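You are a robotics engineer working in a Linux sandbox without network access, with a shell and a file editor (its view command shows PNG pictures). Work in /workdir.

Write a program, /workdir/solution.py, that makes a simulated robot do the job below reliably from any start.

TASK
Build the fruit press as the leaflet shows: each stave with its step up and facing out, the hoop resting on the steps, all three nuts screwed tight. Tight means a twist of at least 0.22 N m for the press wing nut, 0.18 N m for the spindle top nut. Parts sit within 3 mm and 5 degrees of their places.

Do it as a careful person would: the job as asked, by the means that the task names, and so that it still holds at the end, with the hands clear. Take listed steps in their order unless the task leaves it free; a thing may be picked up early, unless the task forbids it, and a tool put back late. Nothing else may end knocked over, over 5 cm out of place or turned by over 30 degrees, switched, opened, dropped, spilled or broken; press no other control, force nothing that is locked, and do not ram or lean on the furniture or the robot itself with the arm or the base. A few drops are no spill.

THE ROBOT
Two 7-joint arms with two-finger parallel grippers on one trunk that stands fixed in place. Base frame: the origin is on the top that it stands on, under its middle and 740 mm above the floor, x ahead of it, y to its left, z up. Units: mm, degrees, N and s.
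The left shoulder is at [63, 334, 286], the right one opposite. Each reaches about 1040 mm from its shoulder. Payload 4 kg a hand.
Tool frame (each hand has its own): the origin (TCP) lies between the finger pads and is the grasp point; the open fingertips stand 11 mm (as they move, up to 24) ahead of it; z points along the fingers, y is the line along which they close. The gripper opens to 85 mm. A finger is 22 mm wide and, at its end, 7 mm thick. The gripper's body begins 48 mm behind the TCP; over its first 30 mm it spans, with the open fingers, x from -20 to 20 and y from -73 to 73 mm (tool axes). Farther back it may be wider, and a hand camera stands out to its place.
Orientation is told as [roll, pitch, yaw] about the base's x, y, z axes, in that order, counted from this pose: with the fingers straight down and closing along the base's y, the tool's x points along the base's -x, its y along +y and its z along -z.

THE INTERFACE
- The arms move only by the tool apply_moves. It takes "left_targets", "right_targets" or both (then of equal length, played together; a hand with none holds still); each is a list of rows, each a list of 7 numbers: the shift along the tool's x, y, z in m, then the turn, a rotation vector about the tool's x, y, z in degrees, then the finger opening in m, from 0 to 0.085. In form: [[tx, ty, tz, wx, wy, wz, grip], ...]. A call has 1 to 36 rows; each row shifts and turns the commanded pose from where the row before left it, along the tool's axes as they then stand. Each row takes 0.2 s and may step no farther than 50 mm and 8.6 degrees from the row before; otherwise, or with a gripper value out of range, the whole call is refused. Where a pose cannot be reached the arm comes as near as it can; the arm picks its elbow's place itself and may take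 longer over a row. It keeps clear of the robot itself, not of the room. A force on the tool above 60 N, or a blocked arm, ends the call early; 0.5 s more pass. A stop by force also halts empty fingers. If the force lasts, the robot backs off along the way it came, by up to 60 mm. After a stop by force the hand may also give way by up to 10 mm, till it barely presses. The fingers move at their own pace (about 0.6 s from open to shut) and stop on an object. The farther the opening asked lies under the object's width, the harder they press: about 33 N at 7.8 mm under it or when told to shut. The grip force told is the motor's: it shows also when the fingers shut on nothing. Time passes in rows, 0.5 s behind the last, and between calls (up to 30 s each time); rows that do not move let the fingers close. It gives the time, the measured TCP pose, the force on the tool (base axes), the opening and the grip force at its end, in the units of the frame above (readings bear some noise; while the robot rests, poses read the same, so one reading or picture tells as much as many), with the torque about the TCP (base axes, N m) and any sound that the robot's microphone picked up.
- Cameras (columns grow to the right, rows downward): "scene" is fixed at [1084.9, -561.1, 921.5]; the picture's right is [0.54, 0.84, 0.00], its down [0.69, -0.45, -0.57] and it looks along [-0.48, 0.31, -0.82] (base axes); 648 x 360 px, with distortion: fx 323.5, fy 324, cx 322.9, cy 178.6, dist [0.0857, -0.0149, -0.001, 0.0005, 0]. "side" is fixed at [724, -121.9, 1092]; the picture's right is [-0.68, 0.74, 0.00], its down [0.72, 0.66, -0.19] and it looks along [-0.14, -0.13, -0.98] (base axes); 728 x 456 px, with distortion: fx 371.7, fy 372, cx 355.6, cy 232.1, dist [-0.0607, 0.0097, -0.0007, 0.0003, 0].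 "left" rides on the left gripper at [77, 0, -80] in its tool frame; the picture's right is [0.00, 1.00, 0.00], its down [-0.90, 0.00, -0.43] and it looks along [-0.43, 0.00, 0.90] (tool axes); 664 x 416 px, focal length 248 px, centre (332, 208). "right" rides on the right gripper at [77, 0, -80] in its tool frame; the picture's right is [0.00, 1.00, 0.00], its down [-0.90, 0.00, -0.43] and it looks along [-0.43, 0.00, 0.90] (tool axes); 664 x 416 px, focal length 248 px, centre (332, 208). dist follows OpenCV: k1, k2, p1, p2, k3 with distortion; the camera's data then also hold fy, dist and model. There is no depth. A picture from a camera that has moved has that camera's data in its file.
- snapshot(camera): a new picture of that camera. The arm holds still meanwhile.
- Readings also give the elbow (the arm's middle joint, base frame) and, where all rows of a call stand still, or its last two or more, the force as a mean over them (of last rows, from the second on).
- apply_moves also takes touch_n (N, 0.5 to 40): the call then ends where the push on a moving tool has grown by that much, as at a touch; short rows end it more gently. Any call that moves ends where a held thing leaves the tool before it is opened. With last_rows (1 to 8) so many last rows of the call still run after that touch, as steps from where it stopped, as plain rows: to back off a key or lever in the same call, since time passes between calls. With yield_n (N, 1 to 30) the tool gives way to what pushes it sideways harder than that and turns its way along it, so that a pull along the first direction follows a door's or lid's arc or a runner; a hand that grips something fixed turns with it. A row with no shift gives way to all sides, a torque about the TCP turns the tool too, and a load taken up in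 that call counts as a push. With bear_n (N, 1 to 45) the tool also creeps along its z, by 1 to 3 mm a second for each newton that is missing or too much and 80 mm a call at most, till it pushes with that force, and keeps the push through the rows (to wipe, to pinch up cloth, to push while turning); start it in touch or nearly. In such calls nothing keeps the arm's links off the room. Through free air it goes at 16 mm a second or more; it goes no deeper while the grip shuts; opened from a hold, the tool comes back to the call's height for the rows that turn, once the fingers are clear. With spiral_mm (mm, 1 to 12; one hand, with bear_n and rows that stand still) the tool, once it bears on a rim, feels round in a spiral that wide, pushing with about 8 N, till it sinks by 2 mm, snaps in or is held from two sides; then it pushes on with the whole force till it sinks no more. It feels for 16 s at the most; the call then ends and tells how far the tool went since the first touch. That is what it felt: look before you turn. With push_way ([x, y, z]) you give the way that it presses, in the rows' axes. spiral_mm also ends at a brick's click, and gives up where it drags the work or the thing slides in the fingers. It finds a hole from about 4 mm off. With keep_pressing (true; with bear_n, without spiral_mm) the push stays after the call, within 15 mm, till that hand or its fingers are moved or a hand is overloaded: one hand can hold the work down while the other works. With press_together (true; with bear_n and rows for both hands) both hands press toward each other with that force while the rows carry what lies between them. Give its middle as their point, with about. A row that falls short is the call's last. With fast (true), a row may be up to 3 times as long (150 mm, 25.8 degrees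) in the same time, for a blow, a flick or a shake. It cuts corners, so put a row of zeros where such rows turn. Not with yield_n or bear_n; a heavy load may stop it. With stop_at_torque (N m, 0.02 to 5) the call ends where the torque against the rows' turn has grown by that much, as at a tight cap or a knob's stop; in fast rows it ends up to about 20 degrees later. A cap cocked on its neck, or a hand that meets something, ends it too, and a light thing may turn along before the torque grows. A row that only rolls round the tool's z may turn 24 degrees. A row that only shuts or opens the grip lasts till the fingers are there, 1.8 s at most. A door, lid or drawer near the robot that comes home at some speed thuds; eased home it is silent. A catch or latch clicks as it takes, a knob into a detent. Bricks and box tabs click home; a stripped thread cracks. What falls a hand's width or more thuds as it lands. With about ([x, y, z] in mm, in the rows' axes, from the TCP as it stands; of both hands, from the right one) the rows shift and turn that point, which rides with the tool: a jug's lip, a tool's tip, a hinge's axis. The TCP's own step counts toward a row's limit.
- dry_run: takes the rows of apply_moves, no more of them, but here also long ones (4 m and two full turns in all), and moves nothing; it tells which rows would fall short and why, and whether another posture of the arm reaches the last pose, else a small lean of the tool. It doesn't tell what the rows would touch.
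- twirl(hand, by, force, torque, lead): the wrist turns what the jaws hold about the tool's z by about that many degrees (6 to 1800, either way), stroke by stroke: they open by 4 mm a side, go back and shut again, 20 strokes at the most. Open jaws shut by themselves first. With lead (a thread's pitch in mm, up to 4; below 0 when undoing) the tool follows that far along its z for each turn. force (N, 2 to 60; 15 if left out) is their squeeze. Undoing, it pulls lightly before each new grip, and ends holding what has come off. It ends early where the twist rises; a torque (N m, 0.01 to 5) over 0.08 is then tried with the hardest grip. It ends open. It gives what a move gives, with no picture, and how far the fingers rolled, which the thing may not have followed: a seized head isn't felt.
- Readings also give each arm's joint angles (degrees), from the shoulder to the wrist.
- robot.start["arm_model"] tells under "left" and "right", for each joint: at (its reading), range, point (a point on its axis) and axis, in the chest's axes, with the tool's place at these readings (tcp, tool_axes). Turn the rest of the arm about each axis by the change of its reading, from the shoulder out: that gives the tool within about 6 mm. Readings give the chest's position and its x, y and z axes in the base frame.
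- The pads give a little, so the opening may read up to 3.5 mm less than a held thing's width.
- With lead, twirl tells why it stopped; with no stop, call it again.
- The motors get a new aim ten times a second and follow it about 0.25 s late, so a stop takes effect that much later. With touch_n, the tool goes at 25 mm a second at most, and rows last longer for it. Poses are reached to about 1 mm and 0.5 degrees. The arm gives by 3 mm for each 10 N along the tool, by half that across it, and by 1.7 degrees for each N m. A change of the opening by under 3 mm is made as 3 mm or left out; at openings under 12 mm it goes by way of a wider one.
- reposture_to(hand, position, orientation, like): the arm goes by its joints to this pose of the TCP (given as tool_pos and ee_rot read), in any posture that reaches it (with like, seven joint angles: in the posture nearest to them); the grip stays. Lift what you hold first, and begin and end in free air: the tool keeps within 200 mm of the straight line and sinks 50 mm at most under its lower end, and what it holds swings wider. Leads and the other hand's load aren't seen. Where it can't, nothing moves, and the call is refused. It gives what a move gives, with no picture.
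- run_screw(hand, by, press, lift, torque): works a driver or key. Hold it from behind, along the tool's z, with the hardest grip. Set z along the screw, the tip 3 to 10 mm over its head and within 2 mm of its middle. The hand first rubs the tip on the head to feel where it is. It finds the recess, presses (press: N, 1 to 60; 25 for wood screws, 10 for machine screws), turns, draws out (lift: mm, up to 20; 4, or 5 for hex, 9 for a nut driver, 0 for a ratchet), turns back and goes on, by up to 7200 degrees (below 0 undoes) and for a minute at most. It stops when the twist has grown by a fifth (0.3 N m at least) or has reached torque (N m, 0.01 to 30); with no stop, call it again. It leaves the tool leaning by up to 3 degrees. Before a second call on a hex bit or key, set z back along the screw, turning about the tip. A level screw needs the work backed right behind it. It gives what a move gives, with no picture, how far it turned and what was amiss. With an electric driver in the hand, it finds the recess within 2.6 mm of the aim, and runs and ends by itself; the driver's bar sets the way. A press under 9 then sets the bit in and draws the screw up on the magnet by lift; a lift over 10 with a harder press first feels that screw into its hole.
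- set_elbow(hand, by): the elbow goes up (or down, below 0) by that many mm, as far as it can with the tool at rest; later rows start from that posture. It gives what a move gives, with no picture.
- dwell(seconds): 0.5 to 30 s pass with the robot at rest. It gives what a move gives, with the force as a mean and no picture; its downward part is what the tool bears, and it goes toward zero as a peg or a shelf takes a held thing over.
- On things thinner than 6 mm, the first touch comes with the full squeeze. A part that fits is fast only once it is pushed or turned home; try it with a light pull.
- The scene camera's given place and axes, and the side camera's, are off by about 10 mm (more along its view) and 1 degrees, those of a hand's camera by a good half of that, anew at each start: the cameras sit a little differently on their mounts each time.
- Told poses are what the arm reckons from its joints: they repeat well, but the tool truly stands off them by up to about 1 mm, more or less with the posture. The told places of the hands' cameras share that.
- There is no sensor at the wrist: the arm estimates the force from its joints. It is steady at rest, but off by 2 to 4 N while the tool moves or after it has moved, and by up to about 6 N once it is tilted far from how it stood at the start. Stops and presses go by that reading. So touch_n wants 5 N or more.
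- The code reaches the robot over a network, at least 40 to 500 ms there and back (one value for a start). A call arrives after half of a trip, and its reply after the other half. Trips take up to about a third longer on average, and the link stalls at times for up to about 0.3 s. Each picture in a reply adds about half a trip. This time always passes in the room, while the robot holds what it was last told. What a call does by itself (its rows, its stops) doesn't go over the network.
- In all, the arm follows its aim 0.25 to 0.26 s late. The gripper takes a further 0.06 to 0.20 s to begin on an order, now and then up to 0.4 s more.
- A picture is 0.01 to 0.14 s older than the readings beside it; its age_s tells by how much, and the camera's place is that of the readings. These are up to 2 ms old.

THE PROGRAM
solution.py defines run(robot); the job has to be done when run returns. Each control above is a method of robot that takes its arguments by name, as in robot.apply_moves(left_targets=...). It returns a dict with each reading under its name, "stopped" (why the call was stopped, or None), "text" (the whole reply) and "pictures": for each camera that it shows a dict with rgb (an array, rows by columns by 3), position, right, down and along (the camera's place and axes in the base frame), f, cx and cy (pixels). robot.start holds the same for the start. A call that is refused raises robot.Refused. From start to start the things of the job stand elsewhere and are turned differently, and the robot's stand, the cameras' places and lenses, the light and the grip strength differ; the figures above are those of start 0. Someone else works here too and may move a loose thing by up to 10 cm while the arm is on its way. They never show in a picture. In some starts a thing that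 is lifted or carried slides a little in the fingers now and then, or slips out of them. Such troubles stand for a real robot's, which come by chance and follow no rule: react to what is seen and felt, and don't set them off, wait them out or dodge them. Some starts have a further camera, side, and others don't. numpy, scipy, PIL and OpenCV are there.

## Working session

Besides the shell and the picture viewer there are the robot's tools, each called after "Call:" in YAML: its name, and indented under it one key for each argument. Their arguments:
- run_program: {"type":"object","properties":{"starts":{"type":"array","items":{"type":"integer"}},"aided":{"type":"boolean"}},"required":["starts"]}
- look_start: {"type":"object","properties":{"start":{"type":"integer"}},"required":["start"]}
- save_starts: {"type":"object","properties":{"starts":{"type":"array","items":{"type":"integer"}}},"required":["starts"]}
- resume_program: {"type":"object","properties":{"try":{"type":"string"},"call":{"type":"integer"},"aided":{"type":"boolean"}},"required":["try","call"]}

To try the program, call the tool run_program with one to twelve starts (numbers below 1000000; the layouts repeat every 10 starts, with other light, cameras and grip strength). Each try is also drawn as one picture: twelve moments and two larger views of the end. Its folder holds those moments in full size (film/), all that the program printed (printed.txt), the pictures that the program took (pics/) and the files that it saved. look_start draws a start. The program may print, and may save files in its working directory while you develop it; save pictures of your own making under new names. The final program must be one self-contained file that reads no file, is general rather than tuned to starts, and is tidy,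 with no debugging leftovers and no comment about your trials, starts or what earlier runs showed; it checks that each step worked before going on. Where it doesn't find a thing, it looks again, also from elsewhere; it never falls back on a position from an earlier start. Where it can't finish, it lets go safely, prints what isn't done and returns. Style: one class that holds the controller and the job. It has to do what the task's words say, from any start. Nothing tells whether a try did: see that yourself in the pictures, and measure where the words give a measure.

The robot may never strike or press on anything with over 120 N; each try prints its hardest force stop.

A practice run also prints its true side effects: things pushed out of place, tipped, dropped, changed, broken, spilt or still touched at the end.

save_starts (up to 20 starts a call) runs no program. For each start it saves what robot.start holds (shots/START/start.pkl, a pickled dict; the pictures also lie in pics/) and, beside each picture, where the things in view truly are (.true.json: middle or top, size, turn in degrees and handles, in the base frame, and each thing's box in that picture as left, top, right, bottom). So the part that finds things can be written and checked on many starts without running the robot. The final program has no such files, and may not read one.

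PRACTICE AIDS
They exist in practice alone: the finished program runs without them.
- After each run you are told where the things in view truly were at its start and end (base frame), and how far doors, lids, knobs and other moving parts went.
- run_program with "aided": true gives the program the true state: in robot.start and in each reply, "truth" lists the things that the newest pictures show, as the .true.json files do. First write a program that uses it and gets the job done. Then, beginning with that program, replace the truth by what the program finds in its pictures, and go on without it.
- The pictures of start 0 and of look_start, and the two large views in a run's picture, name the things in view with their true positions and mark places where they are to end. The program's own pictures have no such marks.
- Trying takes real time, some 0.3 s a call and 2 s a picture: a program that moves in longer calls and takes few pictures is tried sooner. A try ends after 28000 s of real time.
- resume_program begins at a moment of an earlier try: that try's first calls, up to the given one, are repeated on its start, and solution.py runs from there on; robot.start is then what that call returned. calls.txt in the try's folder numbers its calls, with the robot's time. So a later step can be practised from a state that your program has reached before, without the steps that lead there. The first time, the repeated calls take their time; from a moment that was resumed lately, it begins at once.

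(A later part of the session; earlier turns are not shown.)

```bash
cd /workdir && sed -n 1,520p src/e_control.py
```

```text
# ---------------------------------------------------------------- the controller and the job

# A move that goes wrong raises the first of these; the second tells that no way, grip or part was found.
SETBACKS = RuntimeError, LookupError


class FruitPress:
    """Drives the robot, keeps track of where every thing lies, and builds the press.

    After a setback the part is looked for and tried again.
    """

    def __init__(self, robot):
        self.robot = robot
        self.readings = robot.start
        self.arms = {hand: make_arm(robot.start, hand) for hand in HANDS}
        self.aims = {hand: self.tool(hand) for hand in HANDS}
        self.openings = dict.fromkeys(HANDS, WIDE)
        self.mounts = {hand: find_mount(make_view(robot.start["pictures"][hand])) for hand in HANDS}
        self.tables, self.dead_ends = {}, {hand: [] for hand in HANDS}
        self.hand, self.held, self.surveyed = "right", None, False
        self.bumps, self.heeded, self.searches = 0, 0, 0
        self.base, self.rack, self.mat, self.leaflet = self.fixtures = make_fixtures()
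        self.ring = make_ring()
        self.staves = [make_stave(self.rack, berth) for berth in RACK_SLOTS]
        self.upper_parts = [make_hoop(), make_plunger(), make_beam(self.rack), make_wing_nut(-POST_X),
                            make_wing_nut(POST_X), make_bar(), make_top_nut()]
        self.parts = [self.ring, *self.staves, *self.upper_parts]
        self.stand = make_thing("robot", stand_shape(self.arms.values()))
        self.stand.pose = np.eye(4)
        self.things = [self.stand, *self.fixtures, *self.parts]

    # ------------------------------------------------------------ readings and plain moves

    def reading(self, name, hand=None):
        return np.array(self.readings[f"{hand or self.hand}_{name}"], float)

    def tool(self, hand=None):
        roll, pitch, yaw = self.reading("ee_rot", hand)
        return shift(*self.reading("tool_pos", hand)) @ turn(Z, yaw) @ turn(Y, pitch) @ turn(X, roll) @ DOWN

    @property
    def aim(self):
        return self.aims[self.hand]

    @property
    def arm(self):
        return self.arms[self.hand]

    def call(self, control, **arguments):
        try:
            reply = getattr(self.robot, control)(**arguments)
        except self.robot.Refused as refusal:
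            raise RuntimeError(f"the robot refused: {refusal}") from refusal
        if "right_tool_pos" in reply:
            self.readings = reply
            if self.held:
                self.held.pose = self.tool() @ self.held.in_hand
        return reply

    def play(self, way, openings=None, **options):
        """Send the tool through these poses, one a row. Tells whether all rows ran."""
        openings = np.broadcast_to(self.openings[self.hand] if openings is None else openings, len(way))
        start = self.aim
        steps = [inverse(A) @ B for A, B in zip([start, *way], way)]
        rows = [[*map(float, S[:3, 3] / 1000), *map(float, rotation_vector(S)), float(opening) / 1000]
                for S, opening in zip(steps, openings)]
        for first in range(0, len(rows), 36):
            reply = self.call("apply_moves", **{f"{self.hand}_targets": rows[first:first + 36]}, **options)
            last = min(first + 36, len(rows)) - 1
            self.aims[self.hand], self.openings[self.hand] = way[last], float(openings[last])
            if reply["stopped"] or "out of reach" in reply["text"]:
                self.aims[self.hand] = tool = self.tool()
                if "on the row's line" in reply["text"]:
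                    line = through(start, way, stride=0.25, angle=0.25)
                    self.aims[self.hand] = min(line, key=lambda T: sum(apart(T, tool)))
                return False
        return True

    def take_bearings(self):
        """In free air, go by where the tool truly stands: the sum of its rows drifts off that."""
        self.aims[self.hand] = self.tool()

    def slide(self, *poses, speed=120.0, **options):
        """Straight through these poses, at this many mm a second."""
        return self.play(through(self.aim, poses, stride=speed / 5), **options)

    def rise(self, height):
        return self.slide(within_reach(self.arm, lifted(self.aim, height)[None], NEAREST, FARTHEST)[0])

    def set_fingers(self, opening):
        return self.play([self.aim], opening)

    def squeeze(self, grip):
        """Shut the fingers hard. Tells whether they hold a thing of the grip's width, or with a rough grip of any."""
        shut = self.set_fingers(0 if grip.rough else max(grip.width - 11, 0))
        if grip.rough:
            grip.width = max(float(self.reading("finger_gap")), 4)
        return shut and self.gripping(grip.width)

    def holding(self):
        return self.reading("finger_force") > 8 and self.reading("finger_gap") > 1.5

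    def gripping(self, width):
        return self.holding() and -4.5 < self.reading("finger_gap") - width < 2.5

    # ------------------------------------------------------------ keeping clear

    def remoteness(self, points):
        """How far the points lie beyond the part of the table where the work is done."""
        if not self.surveyed:
            return np.full(points.shape[:-1], np.inf)
        centres = [thing.pose[:2, 3] for thing in (self.base, self.rack, self.mat)]
        return np.min([np.hypot(points[..., 0] - x, points[..., 1] - y) for x, y in centres], axis=0) - WORK_RADIUS

    def gaps(self, balls, ignore=(), enough=20.0):
        """For each set of balls, its least distance to the table, the things on it and what may stand unseen."""
        heights = balls[..., 2]
        room = np.minimum(heights, np.maximum(heights - UNSEEN_HEIGHT, -self.remoteness(balls))) - balls[..., 3]
        return np.minimum(room.min(axis=1), self.thing_gaps(balls, ignore, enough))

    def thing_gaps(self, balls, ignore, enough):
        things = [t for t in self.things if t.pose is not None and not any(t is u for u in (self.held, *ignore))]
        return np.min([np.full(len(balls), enough), *(gaps_to(t.shape, t.pose, balls, enough) for t in things)], axis=0)

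    def load_balls(self):
        """The working hand and what it holds, in the tool's frame."""
        balls = hand_balls(self.reading("finger_gap"))
        if self.held:
            balls = np.vstack([balls, place_balls(self.held.in_hand[None], outline_balls(self.held.shape))[0]])
        return balls

    def arm_gaps(self, hand, postures):
        """How far the arm keeps from the things, from its own hand and from the other arm, once that is idle."""
        def arm_and_hand(arm, postures):
            outline = np.array([(0, 0, z, 75) for z in (-40, -150, -250)] + [(60, 0, -130, 55)], float)
            return np.hstack([arm_balls(arm, postures), place_balls(arm_chain(arm, postures)[0], outline)])

        def between(A, B):
            return np.min([np.linalg.norm(A[..., :3] - ball[:, None, :3], axis=2) - A[..., 3] - ball[:, None, 3]
                           for ball in B.transpose(1, 0, 2)], axis=(0, 2))

        other = self.arms[OTHER[hand]]
        idle = self.reading("joint angles", OTHER[hand])[None] if hand == self.hand else rest_posture(other)
        mine = arm_and_hand(self.arms[hand], postures)
        return np.min([self.gaps(mine[:, 3:18], enough=30), self.thing_gaps(mine[:, :3], [self.stand], 30),
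                       between(mine[:, :9], mine[:, 18:]) - 10, between(mine, arm_and_hand(other, idle))], axis=0)

    def lowered(self, way, balls):
        """The way, made as low as the things beneath it allow, with a single climb."""
        way, ends, low = way.copy(), way[[0, -1]], np.arange(len(way))
        way[:, 2, 3] = ends[:, 2, 3].min()
        while len(low) and way[:, 2, 3].max() < ends[:, 2, 3].max() + 270:
            low = low[self.gaps(place_balls(way[low], balls), enough=24) < 22]
            way[low, 2, 3] += 12
        heights = ndimage.maximum_filter1d(way[:, 2, 3], 3)
        heights[[0, -1]] = np.maximum(heights[[0, -1]], ends[:, 2, 3])
        way[:, 2, 3] = np.minimum(np.maximum.accumulate(heights), np.maximum.accumulate(heights[::-1])[::-1])
        return np.array([*through(ends[0], way), ends[1]])

    def ways_to(self, goal, balls):
        """Ways to the goal, clear or not: straight, ever higher and bowed aside, then out and in along the fingers.

        A load is first of all carried low and well within the table, so that it does not get far if it falls.
        """
        def hazard(way):
            points = (way @ self.held.in_hand)[:, :3, 3]
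            return (points[:, 2] + 4 * np.maximum(outside(top, points) + 80, 0)).sum()

        start = self.aim
        for long_way in (False, True):
            if self.held:
                top = self.outline([self.stand, *self.fixtures], 0)
                yield from sorted((self.lowered(bowed(start, goal, aside, stride=30, long_way=long_way), balls)
                                   for aside in (0, 80, -80)), key=hazard)
            yield blend(start, goal, long_way=long_way)
        for aside, rise, long_way in product((0, 120, -120), (0, 45, 90, 140, 200, 270), (False, True)):
            A, B = (lifted(T, max(start[2, 3], goal[2, 3]) + rise - T[2, 3]) for T in (start, goal))
            yield np.concatenate([blend(start, A), bowed(A, B, aside, long_way=long_way)[1:], blend(B, goal)])
        for height, long_way in product((0, 250, 380), (False, True)):
            out, into = (T @ shift(z=-110) for T in (start, goal))
            A, B = (lifted(T, max(height - T[2, 3], 0)) for T in (out, into))
            yield np.concatenate([through(start, [out, A]), blend(A, B, long_way=long_way), through(B, [into, goal])])

    def find_route(self, goal, then=(), swivel=np.inf, flare=0.2):
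        """A clear way of rows to the goal and on through `then`, that ends with the elbow swivelled no farther.

        The room that the hand needs grows by `flare` for each mm that it is from the ends of the way.
        """
        def clear(way):
            poses = through(start, way, stride=14, angle=4)
            away = (np.linalg.norm(poses[:, None, :2, 3] - ends[:, :2, 3], axis=2)
                    + 60 * np.linalg.norm(poses[:, None, :3, :3] - ends[:, :3, :3], axis=(2, 3)))
            return (self.gaps(place_balls(poses, balls)) >= np.minimum(margins + flare * away, 14).min(axis=1)).all()

        arm, start, balls, posture = self.arm, self.aim, self.load_balls(), self.reading("joint angles")
        ends = np.array([start, goal])
        spans = np.linalg.norm(stretch(arm, ends), axis=1)
        margins = np.clip(self.gaps(place_balls(ends, balls)) - 1.5, (-np.inf, -1), 8)
        least_leeway = min(4, leeway(arm, posture[None])[0] - 1)
        least_gap = min(8, self.arm_gaps(self.hand, posture[None])[0] - 6)
        for way in self.ways_to(goal, balls):
            way = within_reach(arm, way, min(NEAREST + 15, *spans), max(FARTHEST - 15, *spans))
            way = through(start, [*way[:-1], goal], stride=48, angle=8.4)
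            postures = track(arm, posture, [*way, *through(goal, [goal, *then])])
            if (leeway(arm, postures).min() > least_leeway and abs(postures[-1, 2]) < swivel
                    and self.arm_gaps(self.hand, postures).min() > least_gap and clear(way)):
                return way
        return None

    def swing_to(self, posture):
        """Go by the joints to this posture, if that way is clear."""
        postures = np.linspace(self.reading("joint angles"), posture, 40)
        tools = arm_chain(self.arm, postures)[0]
        if (leeway(self.arm, postures[-1:])[0] < 5 or self.arm_gaps(self.hand, postures).min() < 8
                or self.gaps(place_balls(tools, self.load_balls()), enough=30).min() < 25):
            return False
        goal = tools[-1]
        angles = Rotation.from_matrix((goal @ DOWN)[:3, :3]).as_euler("ZYX", degrees=True)[::-1]
        try:
            reply = self.call("reposture_to", hand=self.hand, position=goal[:3, 3].tolist(),
                              orientation=angles.tolist(), like=posture.tolist())
        except RuntimeError:
            return False
        self.check_arrival(not reply["stopped"])
        return True

    def raised(self, pose, height):
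        """The pose, raised to this height at least and well within the arm's reach."""
        return within_reach(self.arm, lifted(pose, max(0, height - pose[2, 3]))[None], 300, 690)[0]

    def check_arrival(self, arrived):
        self.take_bearings()
        if not arrived:
            reason = self.readings["stopped"] or "out of reach"
            self.bumps += "force" in reason or "blocked" in reason
            raise RuntimeError(f"the hand was stopped on its way ({reason})")

    def run_route(self, way):
        """Follow a way through free air; slowly, once the hand has met something there."""
        self.check_arrival(self.play(through(self.aim, way, stride=16, angle=3) if self.bumps else way))

    def withdraw(self, height=None):
        """Raise the hand to this height, or else take it to its rest, as far as there is a clear way."""
        if height or not self.swing_to(rest_posture(self.arm)[0]):
            way = self.find_route(self.raised(self.aim, height) if height else rest_pose(self.arm))
            if way is not None:
                self.run_route(way)

    def travel(self, goal, opening=None, then=(), swivel=60):
        """Go to the goal through free air, in a posture from which the poses `then` can be reached.

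        The elbow is to end swivelled no farther than that. Where there is no such way, the hand starts from higher up.
        """
        def swing_above_goal(height, ahead):
            last, *back = [*then[::-1], goal, self.raised(shift(ahead) @ goal, height)]
            return self.swing_to(track(self.arm, elbow_up(self.arm, last[None])[0], through(last, back))[-1])

        self.take_bearings()
        if opening is not None and opening < self.openings[self.hand]:
            self.set_fingers(opening)
        way = self.find_route(goal, then, swivel)
        for height, ahead, allowed in ((150, 0, 35), (250, 100, 45), (340, 200, 60), (420, 0, 90), (None, 150, 60),
                                       (None, 0, 90)):
            if way is None:
                if not any(swing_above_goal(h, ahead) for h in (180, 260, 340, 420)):
                    self.withdraw(height)
                way = self.find_route(goal, then, max(swivel, allowed), 0.2 if allowed < 60 else 0.12)
        if way is None:
            raise LookupError("found no clear way for the hand")
        self.run_route(way)
        if opening is not None and opening > self.openings[self.hand]:
            self.set_fingers(opening)

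    def change_to(self, hand):
        """Put the working hand out of the way and go on with this one."""
        if hand != self.hand:
            self.travel(rest_pose(self.arm))
            self.swing_to(rest_posture(self.arm)[0])
            self.hand = hand

    # ------------------------------------------------------------ keeping track of the things

    def riders(self, thing):
        return [rider for rider in self.parts if rider.carrier is thing]

    def loaded(self, thing):
        """The shape of the thing and all that rides on it."""
        riders = [moved(rider.shape, rider.berth) for rider in self.riders(thing)]
        return join(thing.shape, *riders) if riders else thing.shape

    def set_pose(self, thing, pose):
        thing.pose = pose
        if thing.carrier:
            thing.berth = inverse(thing.carrier.pose) @ pose
        for rider in self.riders(thing):
            rider.pose = None if pose is None else pose @ rider.berth

    def known(self, thing):
        """All else whose place is known."""
        return [t for t in self.things if t.pose is not None and t is not thing and t.carrier is not thing]

    def others(self, thing):
        return [(t.shape, t.pose) for t in self.known(thing)]

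    def outline(self, things, margin):
        """Points that ring these things at this distance, seen from above."""
        points = np.vstack([corners(thing.shape, thing.pose)[:, :2] for thing in things])
        return (points[ConvexHull(points).vertices, None] + circle(margin, 8)).reshape(-1, 2)

    def settle(self, part, pose):
        """The pose, made level and set on what lies beneath where it very nearly is so, and not below the ground."""
        middle, axis = middle_of(part, pose), max((*pose[:3, :3].T, *-pose[:3, :3].T), key=lambda axis: axis[2])
        if angle_between(axis, Z) < 2.5:
            pose = about(middle, turn(swing(axis, Z))) @ pose
        points = corners(part.shape, pose)
        foot = points[:, 2].min()
        on_mat = any(outside(corners(mat.shape, mat.pose), middle) < -part.radius for mat in (self.rack, self.mat))
        ground = MAT_TOP * on_mat
        for z in (ground, MAT_TOP, BLOCK_TOP, PAN_FLOOR):
            feet = np.array([[(x, y, z, 0) for x, y, height in points if height < foot + 1]])
            if foot < ground or abs(foot - z) < 2.5 and abs(self.gaps(feet, self.parts)[0]) < 0.3:
                return lifted(pose, z - foot)
        return pose

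    def refit(self, thing, views, spread, reaches=(5, 3, 2, 1.5), axes=None, least=SEEN):
        """Bring the thing's pose in line with these views. Tells whether they show it there."""
        result = fit(self.loaded(thing), thing.pose, views, spread, reaches, self.others(thing), axes)
        if result.share > least:
            self.set_pose(thing, result.pose)
        return result.share > least

    # ------------------------------------------------------------ looking and finding

    def view_of(self, reply, hand):
        view = make_view(reply["pictures"][hand], self.mounts[hand], self.tables.get(hand))
        mask_fingers(view, self.reading("finger_gap", hand))
        return view

    def look(self):
        return self.view_of(self.call("snapshot", camera=self.hand), self.hand)

    def viewpoints(self, hand, point, eyes, views):
        """Tool poses that put the hand's camera at these eyes, each with its merit, the best first."""
        arm = self.arms[hand]
        tools = np.array([frame(eye, point - eye, heading(a)) for eye in eyes for a in range(0, 360, 30)])
        tools = tools @ turn(X, -6) @ inverse(CAMERA)
        spans = np.linalg.norm(stretch(arm, tools), axis=1)
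        tools = tools[(tools[:, 2, 2] < -0.45) & (spans > NEAREST + 10) & (spans < FARTHEST)]
        if not len(tools):
            return []
        postures = elbow_up(arm, tools)
        sides = unit((tools @ CAMERA)[:, :3, 3] - point)
        merit = 40 * sides[:, 2] - 0.06 * np.abs(postures - self.reading("joint angles", hand)).sum(axis=1)
        for view in views:
            merit -= 130 * np.maximum(0.68 - np.linalg.norm(sides - unit(view.pose[:3, 3] - point), axis=1), 0)
        clear = ((leeway(arm, postures) > 12) & (self.arm_gaps(hand, postures) > 20)
                 & (self.gaps(place_balls(tools, hand_balls(WIDE)), enough=30) > 25))
        return [Record(hand=hand, pose=tools[i], merit=merit[i] - (0 if hand == self.hand else 25))
                for i in sorted(np.nonzero(clear)[0], key=lambda i: -merit[i])[:3]]

    def peek(self, thing, point, reach, views=()):
        """Look at this point of the thing from about this far, and from another side than these views did."""
        sides = np.array([turn(heading(a), slant)[:3, 2] for a in range(0, 360, 30) for slant in (8, 22, 36, 50)])
        for view in views:
            sides = sides[sides @ unit(view.pose[:3, 3] - point) < 0.98]
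        for eyes in (point + factor * reach * sides for factor in (1, 1.3, 1.7, 2.2)):
            for s, T in self.others(thing):
                free = [not hidden(s, T, eye, point[None])[0] for eye in eyes]
                eyes = eyes[free] if sum(free) > 3 else eyes
            places = [place for hand in HANDS for place in self.viewpoints(hand, point, eyes, views)]
            for place in sorted(places, key=lambda place: -place.merit):
                try:
                    self.change_to(place.hand)
                    self.travel(place.pose, WIDE)
                    return self.look()
                except LookupError as setback:
                    print(f"Looking from elsewhere: {setback}.")
        raise LookupError("found no place to look from")

    def two_views(self, thing, point, reach):
        first = self.peek(thing, point, reach)
        return [first, self.peek(thing, point, reach, [first])]

    def overview(self, hand, count=6, slew=0.0):
        """Pictures of the table from high above."""
        self.change_to(hand)
        self.withdraw(400)
        views = []
        for pose in overview_poses(self.arm, slew)[:count]:
            try:
                self.travel(pose, None if self.held else WIDE)
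                views.append(self.look())
            except LookupError as setback:
                print(f"Leaving out a picture: {setback}.")
        return views

    def find_fixtures(self, views, least=FOUND):
        """Find the base, the rack, the mat and the leaflet. Each stays where it was, unless it is clearly elsewhere."""
        stays = [(thing, thing.pose, 0.0 if thing.pose is None else
                  fit(self.loaded(thing), thing.pose, views, (2, 2, 0, 0, 0, 1), (3, 2, 1.5)).share)
                 for thing in self.fixtures]
        stays = [(thing, pose, share) for thing, pose, share in stays if share < FOUND]
        for thing, _, _ in stays:
            self.set_pose(thing, None)
        for thing, pose, share in stays:
            area = circle(650, x=500) if self.base.pose is None else self.outline([self.base], 450)
            known = [t for t in self.known(thing) if t is not self.held]
            fits = [match(thing, self.loaded(thing), point, thing.rests, views, self.others(thing))
                    for point in sightings(thing, views, area, thing.middle[2:], known)[:3]]
            fits = [result for result in fits if result.share > max(least, share + 0.1)
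                    and (pose is None or distance(middle_of(thing, result.pose), middle_of(thing, pose)) < 160)]
            self.set_pose(thing, likeliest(fits).pose if fits else pose)

    def sightings_of(self, part, views, area, heights):
        """Where the part's colour shows in this area: only on the table, near the work and within reach."""
        top, shoulders = self.outline([self.stand, *self.fixtures], 130), [arm.points[1] for arm in self.arms.values()]
        return [point for point in sightings(part, views, top if area is None else area, heights, self.known(part))
                if outside(top, point) < 0 and self.remoteness(point) < -60
                and any(distance(point, s) < ARM_LENGTH and point[0] > s[0] - 120 for s in shoulders)]

    def find_parts(self, views, wanted=None):
        """Get leads to all the parts that lie loose within reach. For the wanted one, weigh every sighting."""
        loose = [part for part in self.parts if not part.carrier and part is not self.held]
        for part in loose:
            part.pose, part.sure = None, False
        for part in loose:
            fits = []
            for point in self.sightings_of(part, views, None, heights_of(part))[:12]:
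                fits.append(match(part, part.shape, point, part.rests, views, self.others(part)))
                if fits[-1].share > CLEAR and part is not wanted:
                    break
            fits.sort(key=lambda result: 2 / np.sqrt(result.count + 1) - result.share)
            part.leads = [self.settle(part, result.pose) for result in fits[:4]]
            part.pose = part.leads[0] if fits and fits[0].share > FOUND else None

    def calibrate(self, views):
        """Settle how each hand's camera sits and what the table looks like to it, and find the fixtures."""
        def remount(hand, mount):
            self.mounts[hand] = mount
            for view in views[hand]:
                view.pose, view.table = view.told @ mount, self.tables[hand]

        for hand in HANDS:
            self.tables[hand] = table_shade(views[hand])
            remount(hand, middle_pose([self.mounts[hand], *map(find_mount, views[hand])]))
        self.find_fixtures(views["right"] + views["left"])
        landmarks = [thing for thing in (self.base, self.rack) if thing.pose is not None]
        for hand in HANDS * 2 if landmarks else ():
            for thing in landmarks:
                self.refit(thing, views["right"] + views["left"], (3, 3, 0, 0, 0, 1), (3, 2, 1.5))
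            scene = join(*[moved(self.loaded(thing), thing.pose) for thing in landmarks])
            remount(hand, trim_mount(self.mounts[hand], views[hand], scene))

    def first_survey(self):
        """Raise both hands, look over the table with each, and find all the things."""
        views = {hand: [self.view_of(self.robot.start, hand)] for hand in HANDS}
        for self.hand in HANDS[::-1]:
            self.travel(self.raised(self.aim, 400))
        for hand, count in (("left", 4), ("right", 6)):
            views[hand] += self.overview(hand, count)
        self.calibrate(views)
        views = views["right"] + views["left"]
        for slew, least in ((15, FOUND), (-15, SEEN), (None, None)):
            missing = [thing.name for thing in self.fixtures if thing.pose is None]
            if not missing:
                self.surveyed = True
                return self.find_parts(views)
            if slew:
                views = self.overview("left", 5, slew) + self.overview("right", 5, slew) or views
                self.find_fixtures(views, least)
        raise LookupError(f"cannot find the {' and the '.join(missing)}")

    def survey(self, wanted=None, thorough=False):
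        """Look over the table again; to be thorough, with both hands and also from closer by."""
        views = self.overview(self.hand, slew=15 * thorough)
        if thorough:
            views += self.overview(OTHER[self.hand])
        if not views:
            raise LookupError("got no picture of the table")
        self.find_fixtures(views)
        for thing in (self.rack, self.base, self.mat) if thorough else ():
            views += self.two_views(thing, middle_of(thing), 300)
        self.find_parts(views, wanted)

    def recognise(self, part, lead, views):
        """The part's best fit in these close views: at the lead, or else where its colour shows round there."""
        def best_match(point, *fits):
            for turns in (part.rests, part.tumbles):
                near = match(part, part.shape, point, turns, views, others)
                tipped = [turn(heading(a), lean) @ shift(*-near.pose[:3, 3]) @ near.pose
                          for a in range(0, 360, 45) for lean in (5, 11)]
                fits += near, match(part, part.shape, middle_of(part, near.pose), tipped, views, others)
                if likeliest(fits).share > CLEAR and part.girth > 20:
                    break
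            return likeliest(fits)

        def in_seat(result):
            return distance(result.pose[:3, 3], (self.base.pose @ part.seat)[:3, 3]) < 9

        point, others = middle_of(part, lead), self.others(part)
        at_lead = fit(part.shape, lead, views, (3, 3, 2, 5, 5, 5), others=others)
        best = best_match(point, at_lead if in_seat(at_lead) else weighed(part, at_lead, views, others))
        if in_seat(best) and best.share > FOUND:
            best.share = max(best.share, CLEAR)
        if best.share < CLEAR:
            points = self.sightings_of(part, views, circle(130, 24, *point[:2]), [*heights_of(part), 40])
            best = likeliest([best, *map(best_match, points[:2])])
        return best

    def examine(self, part, lead, again=True):
        """Look closely for the part at or near the lead. Tells whether it is there."""
        part.carrier, part.pose, point = None, lead, middle_of(part, lead)
        part.views = self.two_views(part, point, min(115 + np.ptp(corners(part.shape), axis=0).max(), 260))
        best = self.recognise(part, lead, part.views)
        astray = distance(middle_of(part, best.pose), point)
        if again and best.share > SEEN and astray > 25:
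            return self.examine(part, self.settle(part, best.pose), False)
```

```bash
cd /workdir && sed -n 520,830p src/e_control.py
```

```text
            return self.examine(part, self.settle(part, best.pose), False)
        part.sure = best.share > (FOUND if astray < 25 + part.slack else CLEAR) and astray < 80
        part.pose = self.settle(part, best.pose) if part.sure else None
        return part.sure

    def locate(self, part):
        """Follow the leads to the part, and get new ones while it is not found."""
        for thorough in (False, True, None):
            while part.leads:
                if self.examine(part, part.leads.pop(0)):
                    part.leads = []
                    return
            if thorough is not None:
                self.survey(part, thorough)
                part.leads = [part.pose] if part.carrier else part.leads + [self.base.pose @ part.seat] * thorough
        self.searches += 1
        raise LookupError("it is nowhere to be seen")

    def doubt(self, part):
        """After several tries in vain, see first whether the part is not rather somewhere else."""
        here, part.tries = part.pose, part.tries + 1
        self.survey(part, True)
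        part.leads = [lead for lead in part.leads if distance(lead[:3, 3], here[:3, 3]) > 30] + [here]

    # ------------------------------------------------------------ choosing grips

    def rate_grips(self, hand, part, poses, grips, lift):
        """How well each grip suits the part at each pose, when the hand comes and goes straight up and down."""
        arm = self.arms[hand]
        tools = (poses[:, None] @ np.array([grip.pose for grip in grips])).reshape(-1, 4, 4)
        which_pose, which_grip = np.divmod(np.arange(len(tools)), len(grips))
        tilts = np.degrees(np.arccos(np.clip(-tools[:, 2, 2], -1, 1)))
        live = np.nonzero(tilts < 73)[0]
        for height in (0, lift):
            span = np.linalg.norm(stretch(arm, lifted(tools[live], height)), axis=1)
            live = live[(span > NEAREST) & (span < FARTHEST)]
        scores = np.full(len(tools), -np.inf)
        for some in np.array_split(live, len(live) // 3000 + 1) if len(live) else ():
            postures = [elbow_up(arm, tools[some])]
            for height in np.linspace(0, lift, int(lift / 50) + 2)[1:]:
                postures.append(follow(arm, postures[-1], lifted(tools[some], height)))
            free = np.min([leeway(arm, q) for q in postures], axis=0)
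            clear = (free > 7) & (self.arm_gaps(hand, postures[0]) > 20)
            scores[some[clear]] = np.minimum(free[clear], 30) * 0.08
        scores -= np.array([grip.cost for grip in grips])[which_grip] + tilts * 0.025
        for dead_end in self.dead_ends[hand]:
            scores -= 2.5 * (np.linalg.norm((tools - dead_end) * (60, 60, 60, 1), axis=(1, 2)) < 45)
        room = np.full(len(tools), 5.0)
        for width, opening in {(grip.width, grip.opening) for grip in grips}:
            alike = np.array([(grip.width, grip.opening) == (width, opening) for grip in grips])[which_grip]
            alike = np.nonzero(alike & (scores > -np.inf))[0]
            shut, closing, wide = (hand_balls(gap) for gap in (width, width + 4, opening))
            rising = [(height, wide, 0.5) for height in np.linspace(0, lift, int(lift / 14) + 2)]
            for some in np.array_split(alike, len(alike) // 1500 + 1):
                for height, balls, from_part in [(0, shut, None), (0, closing, -0.3), *rising]:
                    some = some[room[some] > 1.5]
                    raised = lifted(tools[some], height)
                    if balls is not closing:
                        room[some] = np.minimum(room[some], self.gaps(place_balls(raised, balls), [part], 5))
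                    if from_part is not None and height < 60:
                        local = place_balls(inverse(poses)[which_pose[some]] @ raised, balls)
                        room[some[gaps_to(part.shape, np.eye(4), local, 2) < from_part]] = 0
        return np.where(room > 1.5, scores + np.sqrt(np.maximum(room, 0)) * 2 - 4.5, -np.inf).reshape(len(poses), -1)

    def rate_places(self, hand, part, places, usable, lift=LIFT):
        """For each place and usable grip, the best score among the part's twins, and that twin's pose."""
        poses = np.array(places)[:, None] @ part.twins
        scores = np.full((*poses.shape[:2], len(part.grips)), -np.inf)
        grips = [grip for grip, use in zip(part.grips, usable) if use]
        for some in np.array_split(np.arange(len(poses)), min(scores.size // 50000 + 1, len(poses))) if grips else ():
            rated = self.rate_grips(hand, part, poses[some].reshape(-1, 4, 4), grips, lift)
            scores[np.ix_(some, range(len(part.twins)), usable)] = rated.reshape(len(some), len(part.twins), -1)
        scores -= 0 if hand == self.hand else 2.5
        return Record(scores=scores.max(axis=1), poses=poses[np.arange(len(poses))[:, None], scores.argmax(axis=1)])

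    def rate_spots(self, part, points, heights):
        """How far each point lies from the things at these heights, and from where each arm works at ease."""
        balls = np.array([[(x, y, z, 0) for z in heights] for x, y, _ in points])
        spans = np.array([np.linalg.norm(points[:, :2] - arm.points[1, :2], axis=1) for arm in self.arms.values()])
        return self.thing_gaps(balls, [part], 130), np.maximum(np.abs(spans - 480) - 60, 0)

    def spots(self, part):
        """Bare places amid the things on the table, where a part can be set down and gripped anew."""
        outline = np.vstack([(0, 0), self.outline([self.rack, self.mat, self.leaflet], 0)])
        points = grid(450, 20) + self.base.pose[:3, 3]
        points = points[outside(outline, points) < -15]
        room, unease = self.rate_spots(part, points, (4, 60, 120))
        away = np.linalg.norm(points - part.pose[:3, 3], axis=1)
        merit = np.where(room > part.radius + 12, room, -np.inf) - away / 50
        return points[list({int((merit - 0.4 * u).argmax()) for u in (*unease, unease.max(axis=0))})]

    def stops(self, part):
        """The poses in which the part can be laid by, and what each of them costs."""
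        cradles = [self.rack.pose @ T for T in part.cradles]
        cradles = [T for T in cradles if self.gaps(np.array([[(*T[:2, 3], 45, 20)]]), [part, self.rack])[0] > 15]
        places = np.array(cradles + [shift(*spot) @ stand for spot in self.spots(part) for stand in part.stands])
        costs = [angle_between(T[:3, 2], Z) / 8 + (10 if i >= len(cradles) else 0) for i, T in enumerate(places)]
        return places, np.array(costs)

    def plan_rough(self, part):
        """The best move that takes the part, gripped anyhow, out of a tight corner to a bare place."""
        grips, moves = rough_grips(part), [Record(score=-np.inf)]
        lying = shift(*middle_of(part) * (-1, -1, 0)) @ part.pose
        places = np.array([grounded(part.shape, shift(*spot) @ R @ lying, height)
                           for spot in self.spots(part) for R in spun(45) for height in (1, 6)])
        for hand in HANDS if grips else ():
            picks = self.rate_grips(hand, part, part.pose[None], grips, LIFT)[0] - (hand != self.hand)
            best = np.argsort(-picks)[:12]
            scores = picks[best] + self.rate_grips(hand, part, places, [grips[i] for i in best], LIFT) / 4
            rolls = wrist_roll(self.arms[hand], np.array([part.pose, *places])[:, None] @ [grips[i].pose for i in best])
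            scores -= np.abs(rolls[1:] - rolls[0]) / 200
            where, g = np.unravel_index(scores.argmax(), scores.shape)
            moves.append(Record(score=scores.max(), hand=hand, grip=grips[best[g]], final=False, source=part.pose,
                                target=places[where]))
        return max(moves, key=lambda move: move.score)

    def plan_push(self, part):
        """The best push that brings the part away from tall things, into reach, and no nearer to the table's edge."""
        middle, skin, moves = middle_of(part), outline_balls(part.shape, 3), [Record(score=-np.inf)]
        top, toward = self.outline([self.stand, *self.fixtures], 0), unit(self.spots(part)[0] - middle)
        for way in map(heading, range(0, 360, 20)):
            poses = np.array([shift(*length * way) @ part.pose for length in np.linspace(0, PUSH, 5)])
            ends = np.array([middle, middle + (PUSH + part.radius / 2) * way])
            gaps = self.gaps(place_balls(lifted(poses, 3), skin), [part])
            room, unease = self.rate_spots(part, ends, (30, 60, 120))
            gain = np.diff(np.minimum(room, 60) - 0.4 * unease.min(axis=0))[0]
            if gain < -5 or gaps.min() < min(gaps[0], 1) - 1 or np.diff(np.maximum(outside(top, ends), -15)) > 0:
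                continue
            grips = push_grips(part, way)
            for hand in HANDS:
                best = [grips[i] for i in np.argsort(-self.rate_grips(hand, part, poses[:1], grips, LIFT)[0])[:60]]
                scores = self.rate_grips(hand, part, poses, best, LIFT).min(axis=0)
                merit = gain / 8 + way @ toward - (hand != self.hand)
                moves.append(Record(score=scores.max() + merit, hand=hand, grip=best[scores.argmax()],
                                    source=part.pose, target=poses[-1]))
        return max(moves, key=lambda move: move.score)

    def shortened(self, part, move):
        """The move, begun and ended at those twins of its poses between which the wrist has little to turn."""
        scores, rolls, poses = [], [], [move.source @ part.twins, move.target @ part.twins]
        for twins, lift in zip(poses, (LIFT, part.lift if move.final else LIFT)):
            scores.append(self.rate_grips(move.hand, part, twins, [move.grip], lift))
            rolls.append(wrist_roll(self.arms[move.hand], twins @ move.grip.pose)[:, None])
        merits = scores[0] + scores[1].T - np.abs(rolls[0] - rolls[1].T) / 200
        first, last = np.unravel_index(merits.argmax(), merits.shape)
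        return altered(move, source=poses[0][first], target=poses[1][last])

    def plan_proper(self, part):
        """The best move toward the part's seat: straight there, or to a stop on the way for a new grip."""
        def best_move(places, worths, final):
            scores = np.array([picks[hand].scores + places[hand].scores + worths for hand in HANDS])
            h, where, g = np.unravel_index(scores.argmax(), scores.shape)
            return Record(score=scores.max(), hand=HANDS[h], grip=part.grips[g], final=final,
                          source=picks[HANDS[h]].poses[0, g], target=places[HANDS[h]].poses[where, g])

        def usable(rated, worths):
            """For each hand, the best few grips of each kind."""
            scores = {hand: (rated[hand].scores + worths).max(axis=0) for hand in HANDS}
            few = max(3, 200 // (kinds.max() + 1))
            return {hand: np.array([score > -np.inf and (scores[hand][kinds == kind] > score).sum() < few
                                    for score, kind in zip(scores[hand], kinds)]) for hand in HANDS}

        def rate(places, usable, lift=LIFT):
            return {hand: self.rate_places(hand, part, places, usable[hand], lift) for hand in HANDS}

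        ways = np.array([(grip.width, *grip.pose[:3, 2], *grip.pose[:3, 0]) for grip in part.grips]).round(2)
        kinds = np.unique(ways, axis=0, return_inverse=True)[1].ravel()
        finals = dict.fromkeys(HANDS, np.array([grip.final for grip in part.grips]))
        anyhow = dict.fromkeys(HANDS, np.ones(len(part.grips), bool))
        picks = rate([part.pose], anyhow)
        ease = max(picks[hand].scores.max() for hand in HANDS)
        if ease == -np.inf:
            return Record(score=ease)
        seat = lifted(self.base.pose @ part.seat, part.release)
        goals = rate(seat @ spun(30 if part.torque else 180, 180), finals, part.lift)
        move, worths = best_move(goals, 0, True), 0
        places, costs = self.stops(part) if move.score < -7 else ((), ())
        if len(places):
            stops = rate(places, usable(picks, 0))
            for _ in range(3):
                onward = rate(places, usable(goals, worths))
                worths = np.max([(onward[hand].scores + (goals[hand].scores + worths).max(axis=0)).max(axis=1)
                                 for hand in HANDS], axis=0)[:, None] - costs[:, None]
                move = max(move, best_move(stops, worths, False), key=lambda move: move.score)
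                best = np.argsort(-worths[:, 0])[:8]
                if move.score > -np.inf:
                    break
                goals, worths = rate(places[best], anyhow), worths[best]
        return self.shortened(part, move) if move.score > -np.inf else move

    def plan(self, part):
        """A move by a proper grip, or else a makeshift; every third try in vain begins with one of those."""
        if is_round(part) and abs(part.pose[2, 2]) < 0.9:
            part.pose = self.settle(part, frame(part.pose[:3, 3], part.pose[:3, 2], np.cross(Z, part.pose[:3, 2])))
        makeshifts = [self.plan_rough, self.plan_push]
        part.tries += 1
        first = [] if part.tries % 3 else [makeshifts[1 - part.tries % 2]]
        for planner in dict.fromkeys([*first, self.plan_proper, *makeshifts]):
            move = planner(part)
            if move.score > -np.inf:
                return move
        part.sure, part.leads = False, [part.pose]
        raise LookupError("no grip brings it to its place")

    def deal_staves(self):
        """Give each slot the stave that a hand can best bring to it. Returns them in the order of the slots."""
        def scores(stave, lift):
            finals = np.array([grip.final for grip in stave.grips])
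            return [self.rate_places(hand, stave, [stave.pose], finals, lift).scores[0] for hand in HANDS]

        picks, sets, seats = [scores(stave, LIFT) for stave in self.staves], [], self.ring.seat @ SLOTS
        for stave, seat in zip(self.staves, seats):
            stave.pose = self.base.pose @ seat
            sets.append(scores(stave, stave.lift))
        self.set_pose(self.rack, self.rack.pose)
        best = (np.array(sets)[:, None] + np.array(picks)).max(axis=(2, 3))
        staves = [self.staves[i] for i in linear_sum_assignment(np.exp(-np.maximum(best, -30) / 2))[1]]
        for stave, seat in zip(staves, seats):
            stave.seat = seat
        return staves

    # ------------------------------------------------------------ taking, carrying and setting down

    def grasp(self, at, grip):
        """Go down to this tool pose with open fingers and shut them. Tells whether they hold something."""
        arrived = self.slide(lifted(at, LIFT), at, touch_n=10) or distance(self.aim[:3, 3], at[:3, 3]) < 3
        if arrived and self.squeeze(grip):
            return True
        self.set_fingers(grip.opening)
        self.rise(45)
        return False

    def approach(self, part, move):
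        """Bring the hand over the part and see that it lies as it should. Returns the tool pose for the grip."""
        at = move.source @ move.grip.pose
        self.change_to(move.hand)
        self.set_pose(part, move.source)
        self.travel(within_reach(self.arm, lifted(at, 55)[None], NEAREST, FARTHEST)[0], move.grip.opening, [at], 35)
        view, earlier, axes = self.look(), part.views, shift(*middle_of(part))
        part.sure, part.views = False, []
        if part.carrier and not self.refit(part.carrier, [view], (3, 3, 0, 0, 0, 1)):
            raise RuntimeError("the rack is not where it was seen")
        if earlier:
            result = fit(part.shape, part.pose, [view, *earlier], (3, 3, 2, 5, 5, 5), others=self.others(part),
                         axes=axes)
            if result.share > CLEAR:
                part.pose = self.settle(part, result.pose)
                part.sure = angle_between(part.pose[2, :3], move.source[2, :3]) > 6
            if part.sure:
                raise RuntimeError("it leans otherwise than it seemed to")
        spin = 0 if is_round(part) and abs(part.pose[2, 2]) > 0.9 else 3
        if not self.refit(part, [view], (3, 3, 0.2, 1, 1, spin), axes=axes):
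            part.leads = [] if part.carrier else [part.pose]
            raise RuntimeError("it is not where it was seen")
        part.leads = [part.pose]
        return part.pose @ move.grip.pose

    def push(self, part, move):
        at, way = self.approach(part, move), (move.target - move.source)[:3, 3]
        if self.slide(lifted(at, LIFT), at, touch_n=8):
            self.slide(shift(*way) @ at, touch_n=10)
            part.pose = shift(*(self.aim - at)[:2, 3]) @ part.pose
            part.leads = [part.pose]
            self.slide(shift(*-3 * unit(way)) @ self.aim)
        self.rise(45)

    def fetch(self, part, move):
        """Take the part and lift it."""
        grip, at = move.grip, self.approach(part, move)
        if not self.grasp(at, grip):
            raise RuntimeError("the fingers did not get hold of it")
        off = inverse(self.tool()) @ at
        part.in_hand = shift(off[0, 3], 0, off[2, 3]) @ turn(Y, rotation_vector(off)[1]) @ inverse(grip.pose)
        self.held, part.carrier, part.grip, part.source = part, None, grip, part.pose
        if not self.slide(lifted(at, LIFT)):
            raise RuntimeError("it did not come up with the hand")
        self.check_hold(self.look())
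        part.tries = 0

    def check_hold(self, view):
        """See how the part lies in the fingers. That it slid has to show clearly, that it swung or twisted more so."""
        if not self.holding():
            raise RuntimeError("it slipped out of the fingers")
        part, tool, gap = self.held, self.tool(), float(self.reading("finger_gap"))
        shifted = 0 if self.gripping(part.grip.width) else part.grip.width - gap
        level = np.cross(Z, tool[:3, 1])
        axes, others = frame(tool[:3, 3], np.cross(level, tool[:3, 1]), level), self.others(part)
        tips = shift(*(fingertip(gap) - 5) * tool[:3, 2]) @ axes
        firm, loose, free = (0.6, 0.4, 1, 0.6, 0.15, 0.5), (0.6, 0.4, 2, 0.7, 2.5, 0.7), (2, 0.6, 2, 3, 2, 2)
        slides, nudges = (np.array([*product(xs, both_ways(shifted / 2), zs)]) @ axes[:3, :3].T for xs, zs in (
            (both_ways(0, 1), np.arange(-4.5, 30 if shifted else 21, 1.5)), (both_ways(0, 2, 4, 6), (-2, 0, 2, 4))))
        swings = [about(tool[:3, 3], turn(tool[:3, 1], angle)) @ part.pose for angle in range(-24, 25, 3)]
        twists = [tips @ turn(angles) @ inverse(tips) @ part.pose
                  for angles in product(both_ways(0, 3, 7, 12, 18), both_ways(0, 4), both_ways(0, 3, 6))]
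        kept = fit(part.shape, part.pose, [view], firm, (5, 3, 2, 1.5), others, axes)
        slid = search(part.shape, [part.pose], slides, [view], 2, firm, others, 1, axes)
        swung = search(part.shape, swings, slides, [view], 2, loose, others, 4, axes)
        twisted = search(part.shape, twists, nudges, [view], 2, free, others, 4, tips)
        merits = [kept.share, slid.share - 0.05, swung.share - 0.15, (twisted.share - 0.17) * (twisted.share > 0.4)]
        best = (kept, slid, swung, twisted)[np.argmax(merits)]
        if best.share > SEEN:
            part.pose, part.in_hand = best.pose, inverse(tool) @ best.pose
        if shifted:
            part.grip = altered(part.grip, width=gap)
            if best.share < CLEAR or part.torque:
                raise RuntimeError("it has shifted in the fingers")

    def carry_to(self, pose):
        """The tool pose that brings the held part to this pose."""
        return pose @ inverse(self.held.in_hand)
```

```bash
cd /workdir && sed -n 830,1124p src/e_control.py; cat src/z_run.py
```

```text
    def let_go(self, pose, height):
        """Open the fingers and rise, leaving the part at about this pose."""
        part, self.held = self.held, None
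        part.pose, part.leads = pose, [pose]
        self.set_fingers(part.grip.opening)
        self.rise(height)

    def set_down(self, target):
        berth = inverse(self.rack.pose) @ target
        self.travel(self.carry_to(lifted(target, LIFT)), then=[self.carry_to(target)])
        view = self.look()
        self.check_hold(view)
        self.refit(self.rack, [view], (1, 1, 0, 0, 0, 0.3))
        target = self.rack.pose @ berth
        self.slide(self.carry_to(lifted(target, 15)), self.carry_to(lifted(target, -3)), touch_n=6)
        self.let_go(target, 40)

    def recover(self, part):
        """After a setback: put back what the fingers still hold or note where it fell, and see what they met."""
        if self.held and self.holding():
            self.rise(LIFT)
            self.set_down(part.source)
        elif self.held:
            leads = [grounded(part.shape, part.pose, MAT_TOP)]
            if self.misplaced(part)[0] < 20:
                leads = [part.pose, self.base.pose @ part.seat, *leads]
            self.let_go(leads[0], LIFT)
            part.leads = leads
        if self.bumps > self.heeded:
            self.heeded = self.bumps
            self.find_fixtures(self.overview(self.hand) or [self.look()])
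            if part.sure and not part.carrier:
                part.sure, part.leads = False, [part.pose]

    # ------------------------------------------------------------ fitting the parts

    def align(self, part):
        """In one picture, see the held part and the press round its seat. Tells whether the press is there."""
        self.take_bearings()
        view = self.look()
        self.check_hold(view)
        if apart(part.in_hand, inverse(part.grip.pose))[1] > 25:
            raise RuntimeError("it has swung too far in the fingers")
        if not self.refit(self.base, [view], (3, 3, 0, 0, 0, 1), (8, 5, 3, 2, 1.5)):
            return False
        spot = lifted(part.seat, part.first_touch)
        near = cropped(self.loaded(self.base), spot[:3, 3], part.radius + 45)
        result = fit(near, self.base.pose, [view], (1, 1, 0, 0, 0, 0.3), (3, 2, 1.5), self.others(self.base),
                     self.base.pose @ spot)
        if result.share > SEEN:
            self.set_pose(self.base, result.pose)
        return True

    def press(self, goal, height):
        """Lower the held part toward the goal, slowly at this height. Returns how far above the goal it stops."""
        def left():
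            return self.held.pose[2, 3] - goal[2, 3]

        above, below, home = (self.carry_to(lifted(goal, z)) for z in (height + 6, height - 5, -2))
        if not self.play([*blend(self.aim, above, 5), *blend(above, below, 2), *blend(below, home, 5)], touch_n=7):
            stop = left()
            nudged = min(stop - 7, height)
            ran = self.slide(self.carry_to(lifted(goal, max(nudged, -2))), speed=10, touch_n=11)
            if ran and nudged > -2 and left() < stop - 2.5:
                self.slide(home, touch_n=11)
        return left()

    def lower(self, berth, height=None):
        """Lower the held part into its seat. Where it lands too high, lift it, look again and aim a little aside."""
        part = self.held
        asides = [0 * X, 0 * X] + [1.2 * r * heading(a + 45 * (r - 1)) for r in (1, 2) for a in range(0, 360, 90 // r)]
        centre, height, tried = np.zeros(3), height or part.first_touch, 0
        while tried < len(asides):
            swivel = turn(Z, (0, 1, -1)[tried % 3] * (2.5 if part.name == "bar" else 0))
            goal = self.base.pose @ berth @ shift(*centre + asides[tried]) @ swivel
            if self.gaps(place_balls(self.carry_to(goal)[None], hand_balls(part.grip.width)))[0] < -1.5:
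                break
            reached = self.press(goal, height)
            if reached < min(4, part.first_touch / 3):
                return True
            if reached > part.first_touch + 1:
                part.in_hand = inverse(self.tool()) @ lifted(part.pose, part.first_touch - reached)
            if reached < height - 4:
                centre, height, tried = centre + asides[tried], reached, 0
            tried += 1
            self.slide(lifted(self.aim, 7), speed=40)
            if not self.align(part):
                break
        return False

    def thread(self, berth):
        """Lower the held ring over the posts. An ear caught on a post's shoulder just tips it, so look for that."""
        def at(height, aside=0 * X):
            return self.carry_to(lifted(self.base.pose @ berth @ shift(*aside), shoulder + height))

        ring, shoulder = self.held, POST_SHOULDER - PAN_FLOOR
        for aside in (0 * X, 0 * X, 1.2 * Y, -1.2 * Y, 1.2 * X, -1.2 * X):
            self.slide(at(6), touch_n=11)
            if not self.align(ring):
                break
            passed = self.slide(at(3, aside), at(-9, aside), speed=10, touch_n=11)
            self.check_hold(self.look())
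            if passed and angle_between(ring.pose[:3, 2], Z) < 2.2:
                return self.lower(berth @ shift(*aside), shoulder - 15)
            self.slide(lifted(self.aim, 24), speed=40)
            self.check_hold(self.look())
        return False

    def land(self, berth):
        """Set the held nut on its stud, rubbing it round on the tip till it drops on."""
        nut, goal, gap = self.held, self.base.pose @ berth, self.reading("finger_gap")
        self.slide(self.carry_to(lifted(goal, nut.first_touch + 4)), speed=60)
        for radius in (1.2, 2.0, 2.8, None):
            self.slide(self.carry_to(goal), touch_n=6, speed=12)
            height = nut.pose[2, 3] - goal[2, 3]
            if abs(self.reading("finger_gap") - gap) > 1.2:
                return False
            if height < nut.first_touch - 5 or not radius:
                return 2.5 < height < nut.first_touch - 5
            pressed = lifted(self.aim, -1.5)
            rubs = [shift(*radius * min(1, 0.4 + a / 600) * heading(a)) @ pressed for a in range(0, 720, 40)]
            self.play([pressed, *rubs, pressed])

    def first_of_stroke(self, tools):
        """Which of these tool poses leaves the wrist the most room for half a turn."""
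        return np.abs(wrist_roll(self.arm, tools @ turn(Z, 90))).argmin()

    def fit_in(self, part, target):
        """Carry the held part over the press and lower it into its seat, or a nut onto its stud."""
        if part.torque:
            targets = target @ spun(10)
            target = targets[self.first_of_stroke(self.carry_to(targets))]
        berth = inverse(self.base.pose) @ target
        bring_home = self.land if part.torque else self.thread if part is self.ring else self.lower
        for _ in range(3):
            at = self.carry_to(self.base.pose @ berth)
            then, swivel = ([at, *stroke(at)], 48) if part.torque else ([at], 60)
            self.travel(lifted(at, part.lift), None, then, swivel)
            if not self.align(part):
                self.survey()
                continue
            self.slide(self.carry_to(lifted(self.base.pose @ berth, part.first_touch + 18)),
                       self.carry_to(lifted(self.base.pose @ berth, part.first_touch + 8)), speed=80)
            self.align(part)
            if bring_home(berth):
                return self.base.pose @ berth
            if not self.slide(lifted(self.aim, berth[2, 3] + part.lift - part.pose[2, 3]), speed=60):
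                break
        raise RuntimeError("it does not go into its place")

    def run_down(self, nut):
        """Turn the nut that the fingers hold by half turns, till it resists. Returns how high it then stands."""
        grip, seat = turning_grip(nut), (self.base.pose @ nut.seat)[:3, 3]
        height = nut.pose[2, 3] - seat[2]
        start = frame(seat + grip.pose[:3, 3], -Z, self.aim[:3, 0])
        for _ in range(int(2 * height / THREAD_PITCH) + 6):
            way = [about(seat, turn(Z, -a)) @ self.aim for a in np.linspace(0, 180, 23)[1:]]
            if not self.play(way, stop_at_torque=0.3) or not self.gripping(grip.width):
                break
            height = max(height - THREAD_PITCH / 2, 0)
            back = [lifted(start, height) @ turn(Z, a) for a in np.linspace(180, 0, 16)]
            way = [self.aim, *blend(self.aim, back[0]), *back[1:], back[-1]]
            if not self.play(way, [grip.opening] * (len(way) - 1) + [grip.width - 11]) or not self.gripping(grip.width):
                break
        self.set_fingers(grip.opening)
        self.slide(frame(seat + grip.pose[:3, 3] + height * Z, -Z, self.aim[:3, 0]))
        nut.pose = frame(seat + height * Z, Z, self.aim[:3, 1])

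    def wedge_tight(self, nut):
        """Shut the fingers aslant on the wings, which turns the nut on, till the arm feels twist enough.

        On a loose nut the fingers push the wings aside and come to rest on the hub; set too steeply, they just grip.
        """
        def gap_and_twist(opening):
            self.set_fingers(opening)
            return self.reading("finger_gap"), self.reading("ft_torque")[2]

        tool = self.aim @ turn(Z, -55)
        for _ in range(7):
            self.take_bearings()
            if not self.slide(tool):
                break
            before = self.reading("ft_torque")[2]
            (gap, twist), (_, after) = gap_and_twist(6), gap_and_twist(turning_grip(nut).opening)
            slant = np.degrees(np.arctan2(gap / 2 - 2.4, 11))
            nut.pose = frame(nut.pose[:3, 3], Z, (tool @ turn(Z, -slant))[:3, 0])
            if twist - (before + after) / 2 > nut.torque:
                return True
            tool = tool @ turn(Z, np.interp(gap, (17, 20, 25, 38), (20, 8, -9, -18)))
        return False

    def twirl_tight(self, nut):
        for by in (90, 360, 720):
            reply = self.call("twirl", hand=self.hand, by=by, force=30, lead=THREAD_PITCH, torque=nut.torque)
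            self.aims[self.hand], self.openings[self.hand] = self.tool(), float(self.reading("finger_gap"))
            if "rose to the torque asked for" in reply["text"] or reply["stopped"]:
                break
        self.set_fingers(turning_grip(nut).opening)
        return "rose to the torque asked for" in reply["text"]

    def screw(self, nut):
        """Run the nut that the fingers hold down its stud, and tighten it."""
        self.held = None
        self.run_down(nut)
        nut.tight = self.twirl_tight(nut) if is_round(nut) else self.wedge_tight(nut)
        nut.sure, nut.leads = nut.tight and not is_round(nut), [nut.pose]
        self.rise(45)

    def take_up_turning(self, nut):
        """Grip a nut that sits on its stud."""
        grip, nut.sure, nut.leads = turning_grip(nut), False, [nut.pose]
        upright = frame((*(self.base.pose @ nut.seat)[:2, 3], nut.pose[2, 3]), Z, nut.pose[:3, 0])
        tools = upright @ nut.twins @ grip.pose
        at = tools[self.first_of_stroke(tools)]
        self.travel(lifted(at, LIFT), grip.opening, [at, *stroke(at)], 35)
        if not self.grasp(at, grip):
            raise RuntimeError("the fingers did not get hold of it")

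    def misplaced(self, part):
        """How far the part is from its seat: sideways, upward, and in degrees of tilt."""
        seat = self.base.pose @ part.seat
        off = middle_of(part) - middle_of(part, seat)
        return np.hypot(*off[:2]), off[2], min(angle_between(T[:3, 2], Z) for T in part.pose @ part.twins)

    def advance(self, part):
        """Take the part one move nearer to being in its place."""
        if part.tries % 5 == 4 and part.pose is not None and not part.carrier:
            self.doubt(part)
        if not part.sure:
            self.locate(part)
        aside, above, tilt = self.misplaced(part)
        if max(aside, abs(above)) < 3 and tilt < 5 and part.tight:
            part.carrier = self.base
            self.set_pose(part, min(self.base.pose @ part.seat @ part.twins, key=lambda T: sum(apart(T, part.pose)))
                          if not part.torque else frame((self.base.pose @ part.seat)[:3, 3], Z, part.pose[:3, 0]))
        elif part.torque and aside < 5 and abs(above) < part.first_touch:
            self.take_up_turning(part)
            self.screw(part)
        else:
            part.tight = not part.torque
            move = self.plan(part)
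            dead_ends = self.dead_ends[move.hand]
            dead_ends.append(move.source @ move.grip.pose)
            if not move.grip.width:
                return self.push(part, move)
            self.fetch(part, move)
            dead_ends[-1] = move.target @ move.grip.pose
            if not move.final:
                self.set_down(move.target)
            elif part.torque:
                self.fit_in(part, move.target)
                self.screw(part)
            else:
                self.let_go(lifted(self.fit_in(part, move.target), -part.release), 55)
                part.sure = self.refit(part, [self.look()], (1, 1, 1, 1, 1, 0), least=FOUND)
                part.sure = part.sure and max(np.abs(self.misplaced(part))) < 3
            dead_ends.pop()

    def install(self, part):
        """Work on the part till it is in its place, or there is no hope of that. Tells which."""
        self.dead_ends = {hand: [] for hand in HANDS}
        self.bumps = self.heeded = self.searches = 0
        for _ in range(30):
            try:
                self.recover(part)
                self.advance(part)
            except SETBACKS as setback:
                print(f"Setback with the {part.name}: {setback}.")
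            if part.carrier is self.base or max(self.bumps, self.searches) > 2:
                break
        return part.carrier is self.base

    # ------------------------------------------------------------ the job

    def clear_away(self):
        """Set down whatever is still held, and take the hand out of the way."""
        if self.held:
            self.slide(grounded(self.held.shape, self.held.pose) @ inverse(self.held.in_hand), touch_n=6)
            self.let_go(self.held.pose, 55)
        self.travel(rest_pose(self.arm))

    def build(self):
        try:
            self.first_survey()
            if not (self.install(self.ring) and all(map(self.install, [*self.deal_staves(), *self.upper_parts]))):
                print("Giving up.")
        except SETBACKS as trouble:
            print(f"Giving up: {trouble}.")
        try:
            self.clear_away()
        except SETBACKS as trouble:
            print(f"The hand is not back at rest: {trouble}.")
        left = [part.name for part in self.parts if part.carrier is not self.base]
        print(f"Not in place: {', '.join(left)}." if left else "The press is built and its three nuts are tight.")


def run(robot):
    FruitPress(robot).build()
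```

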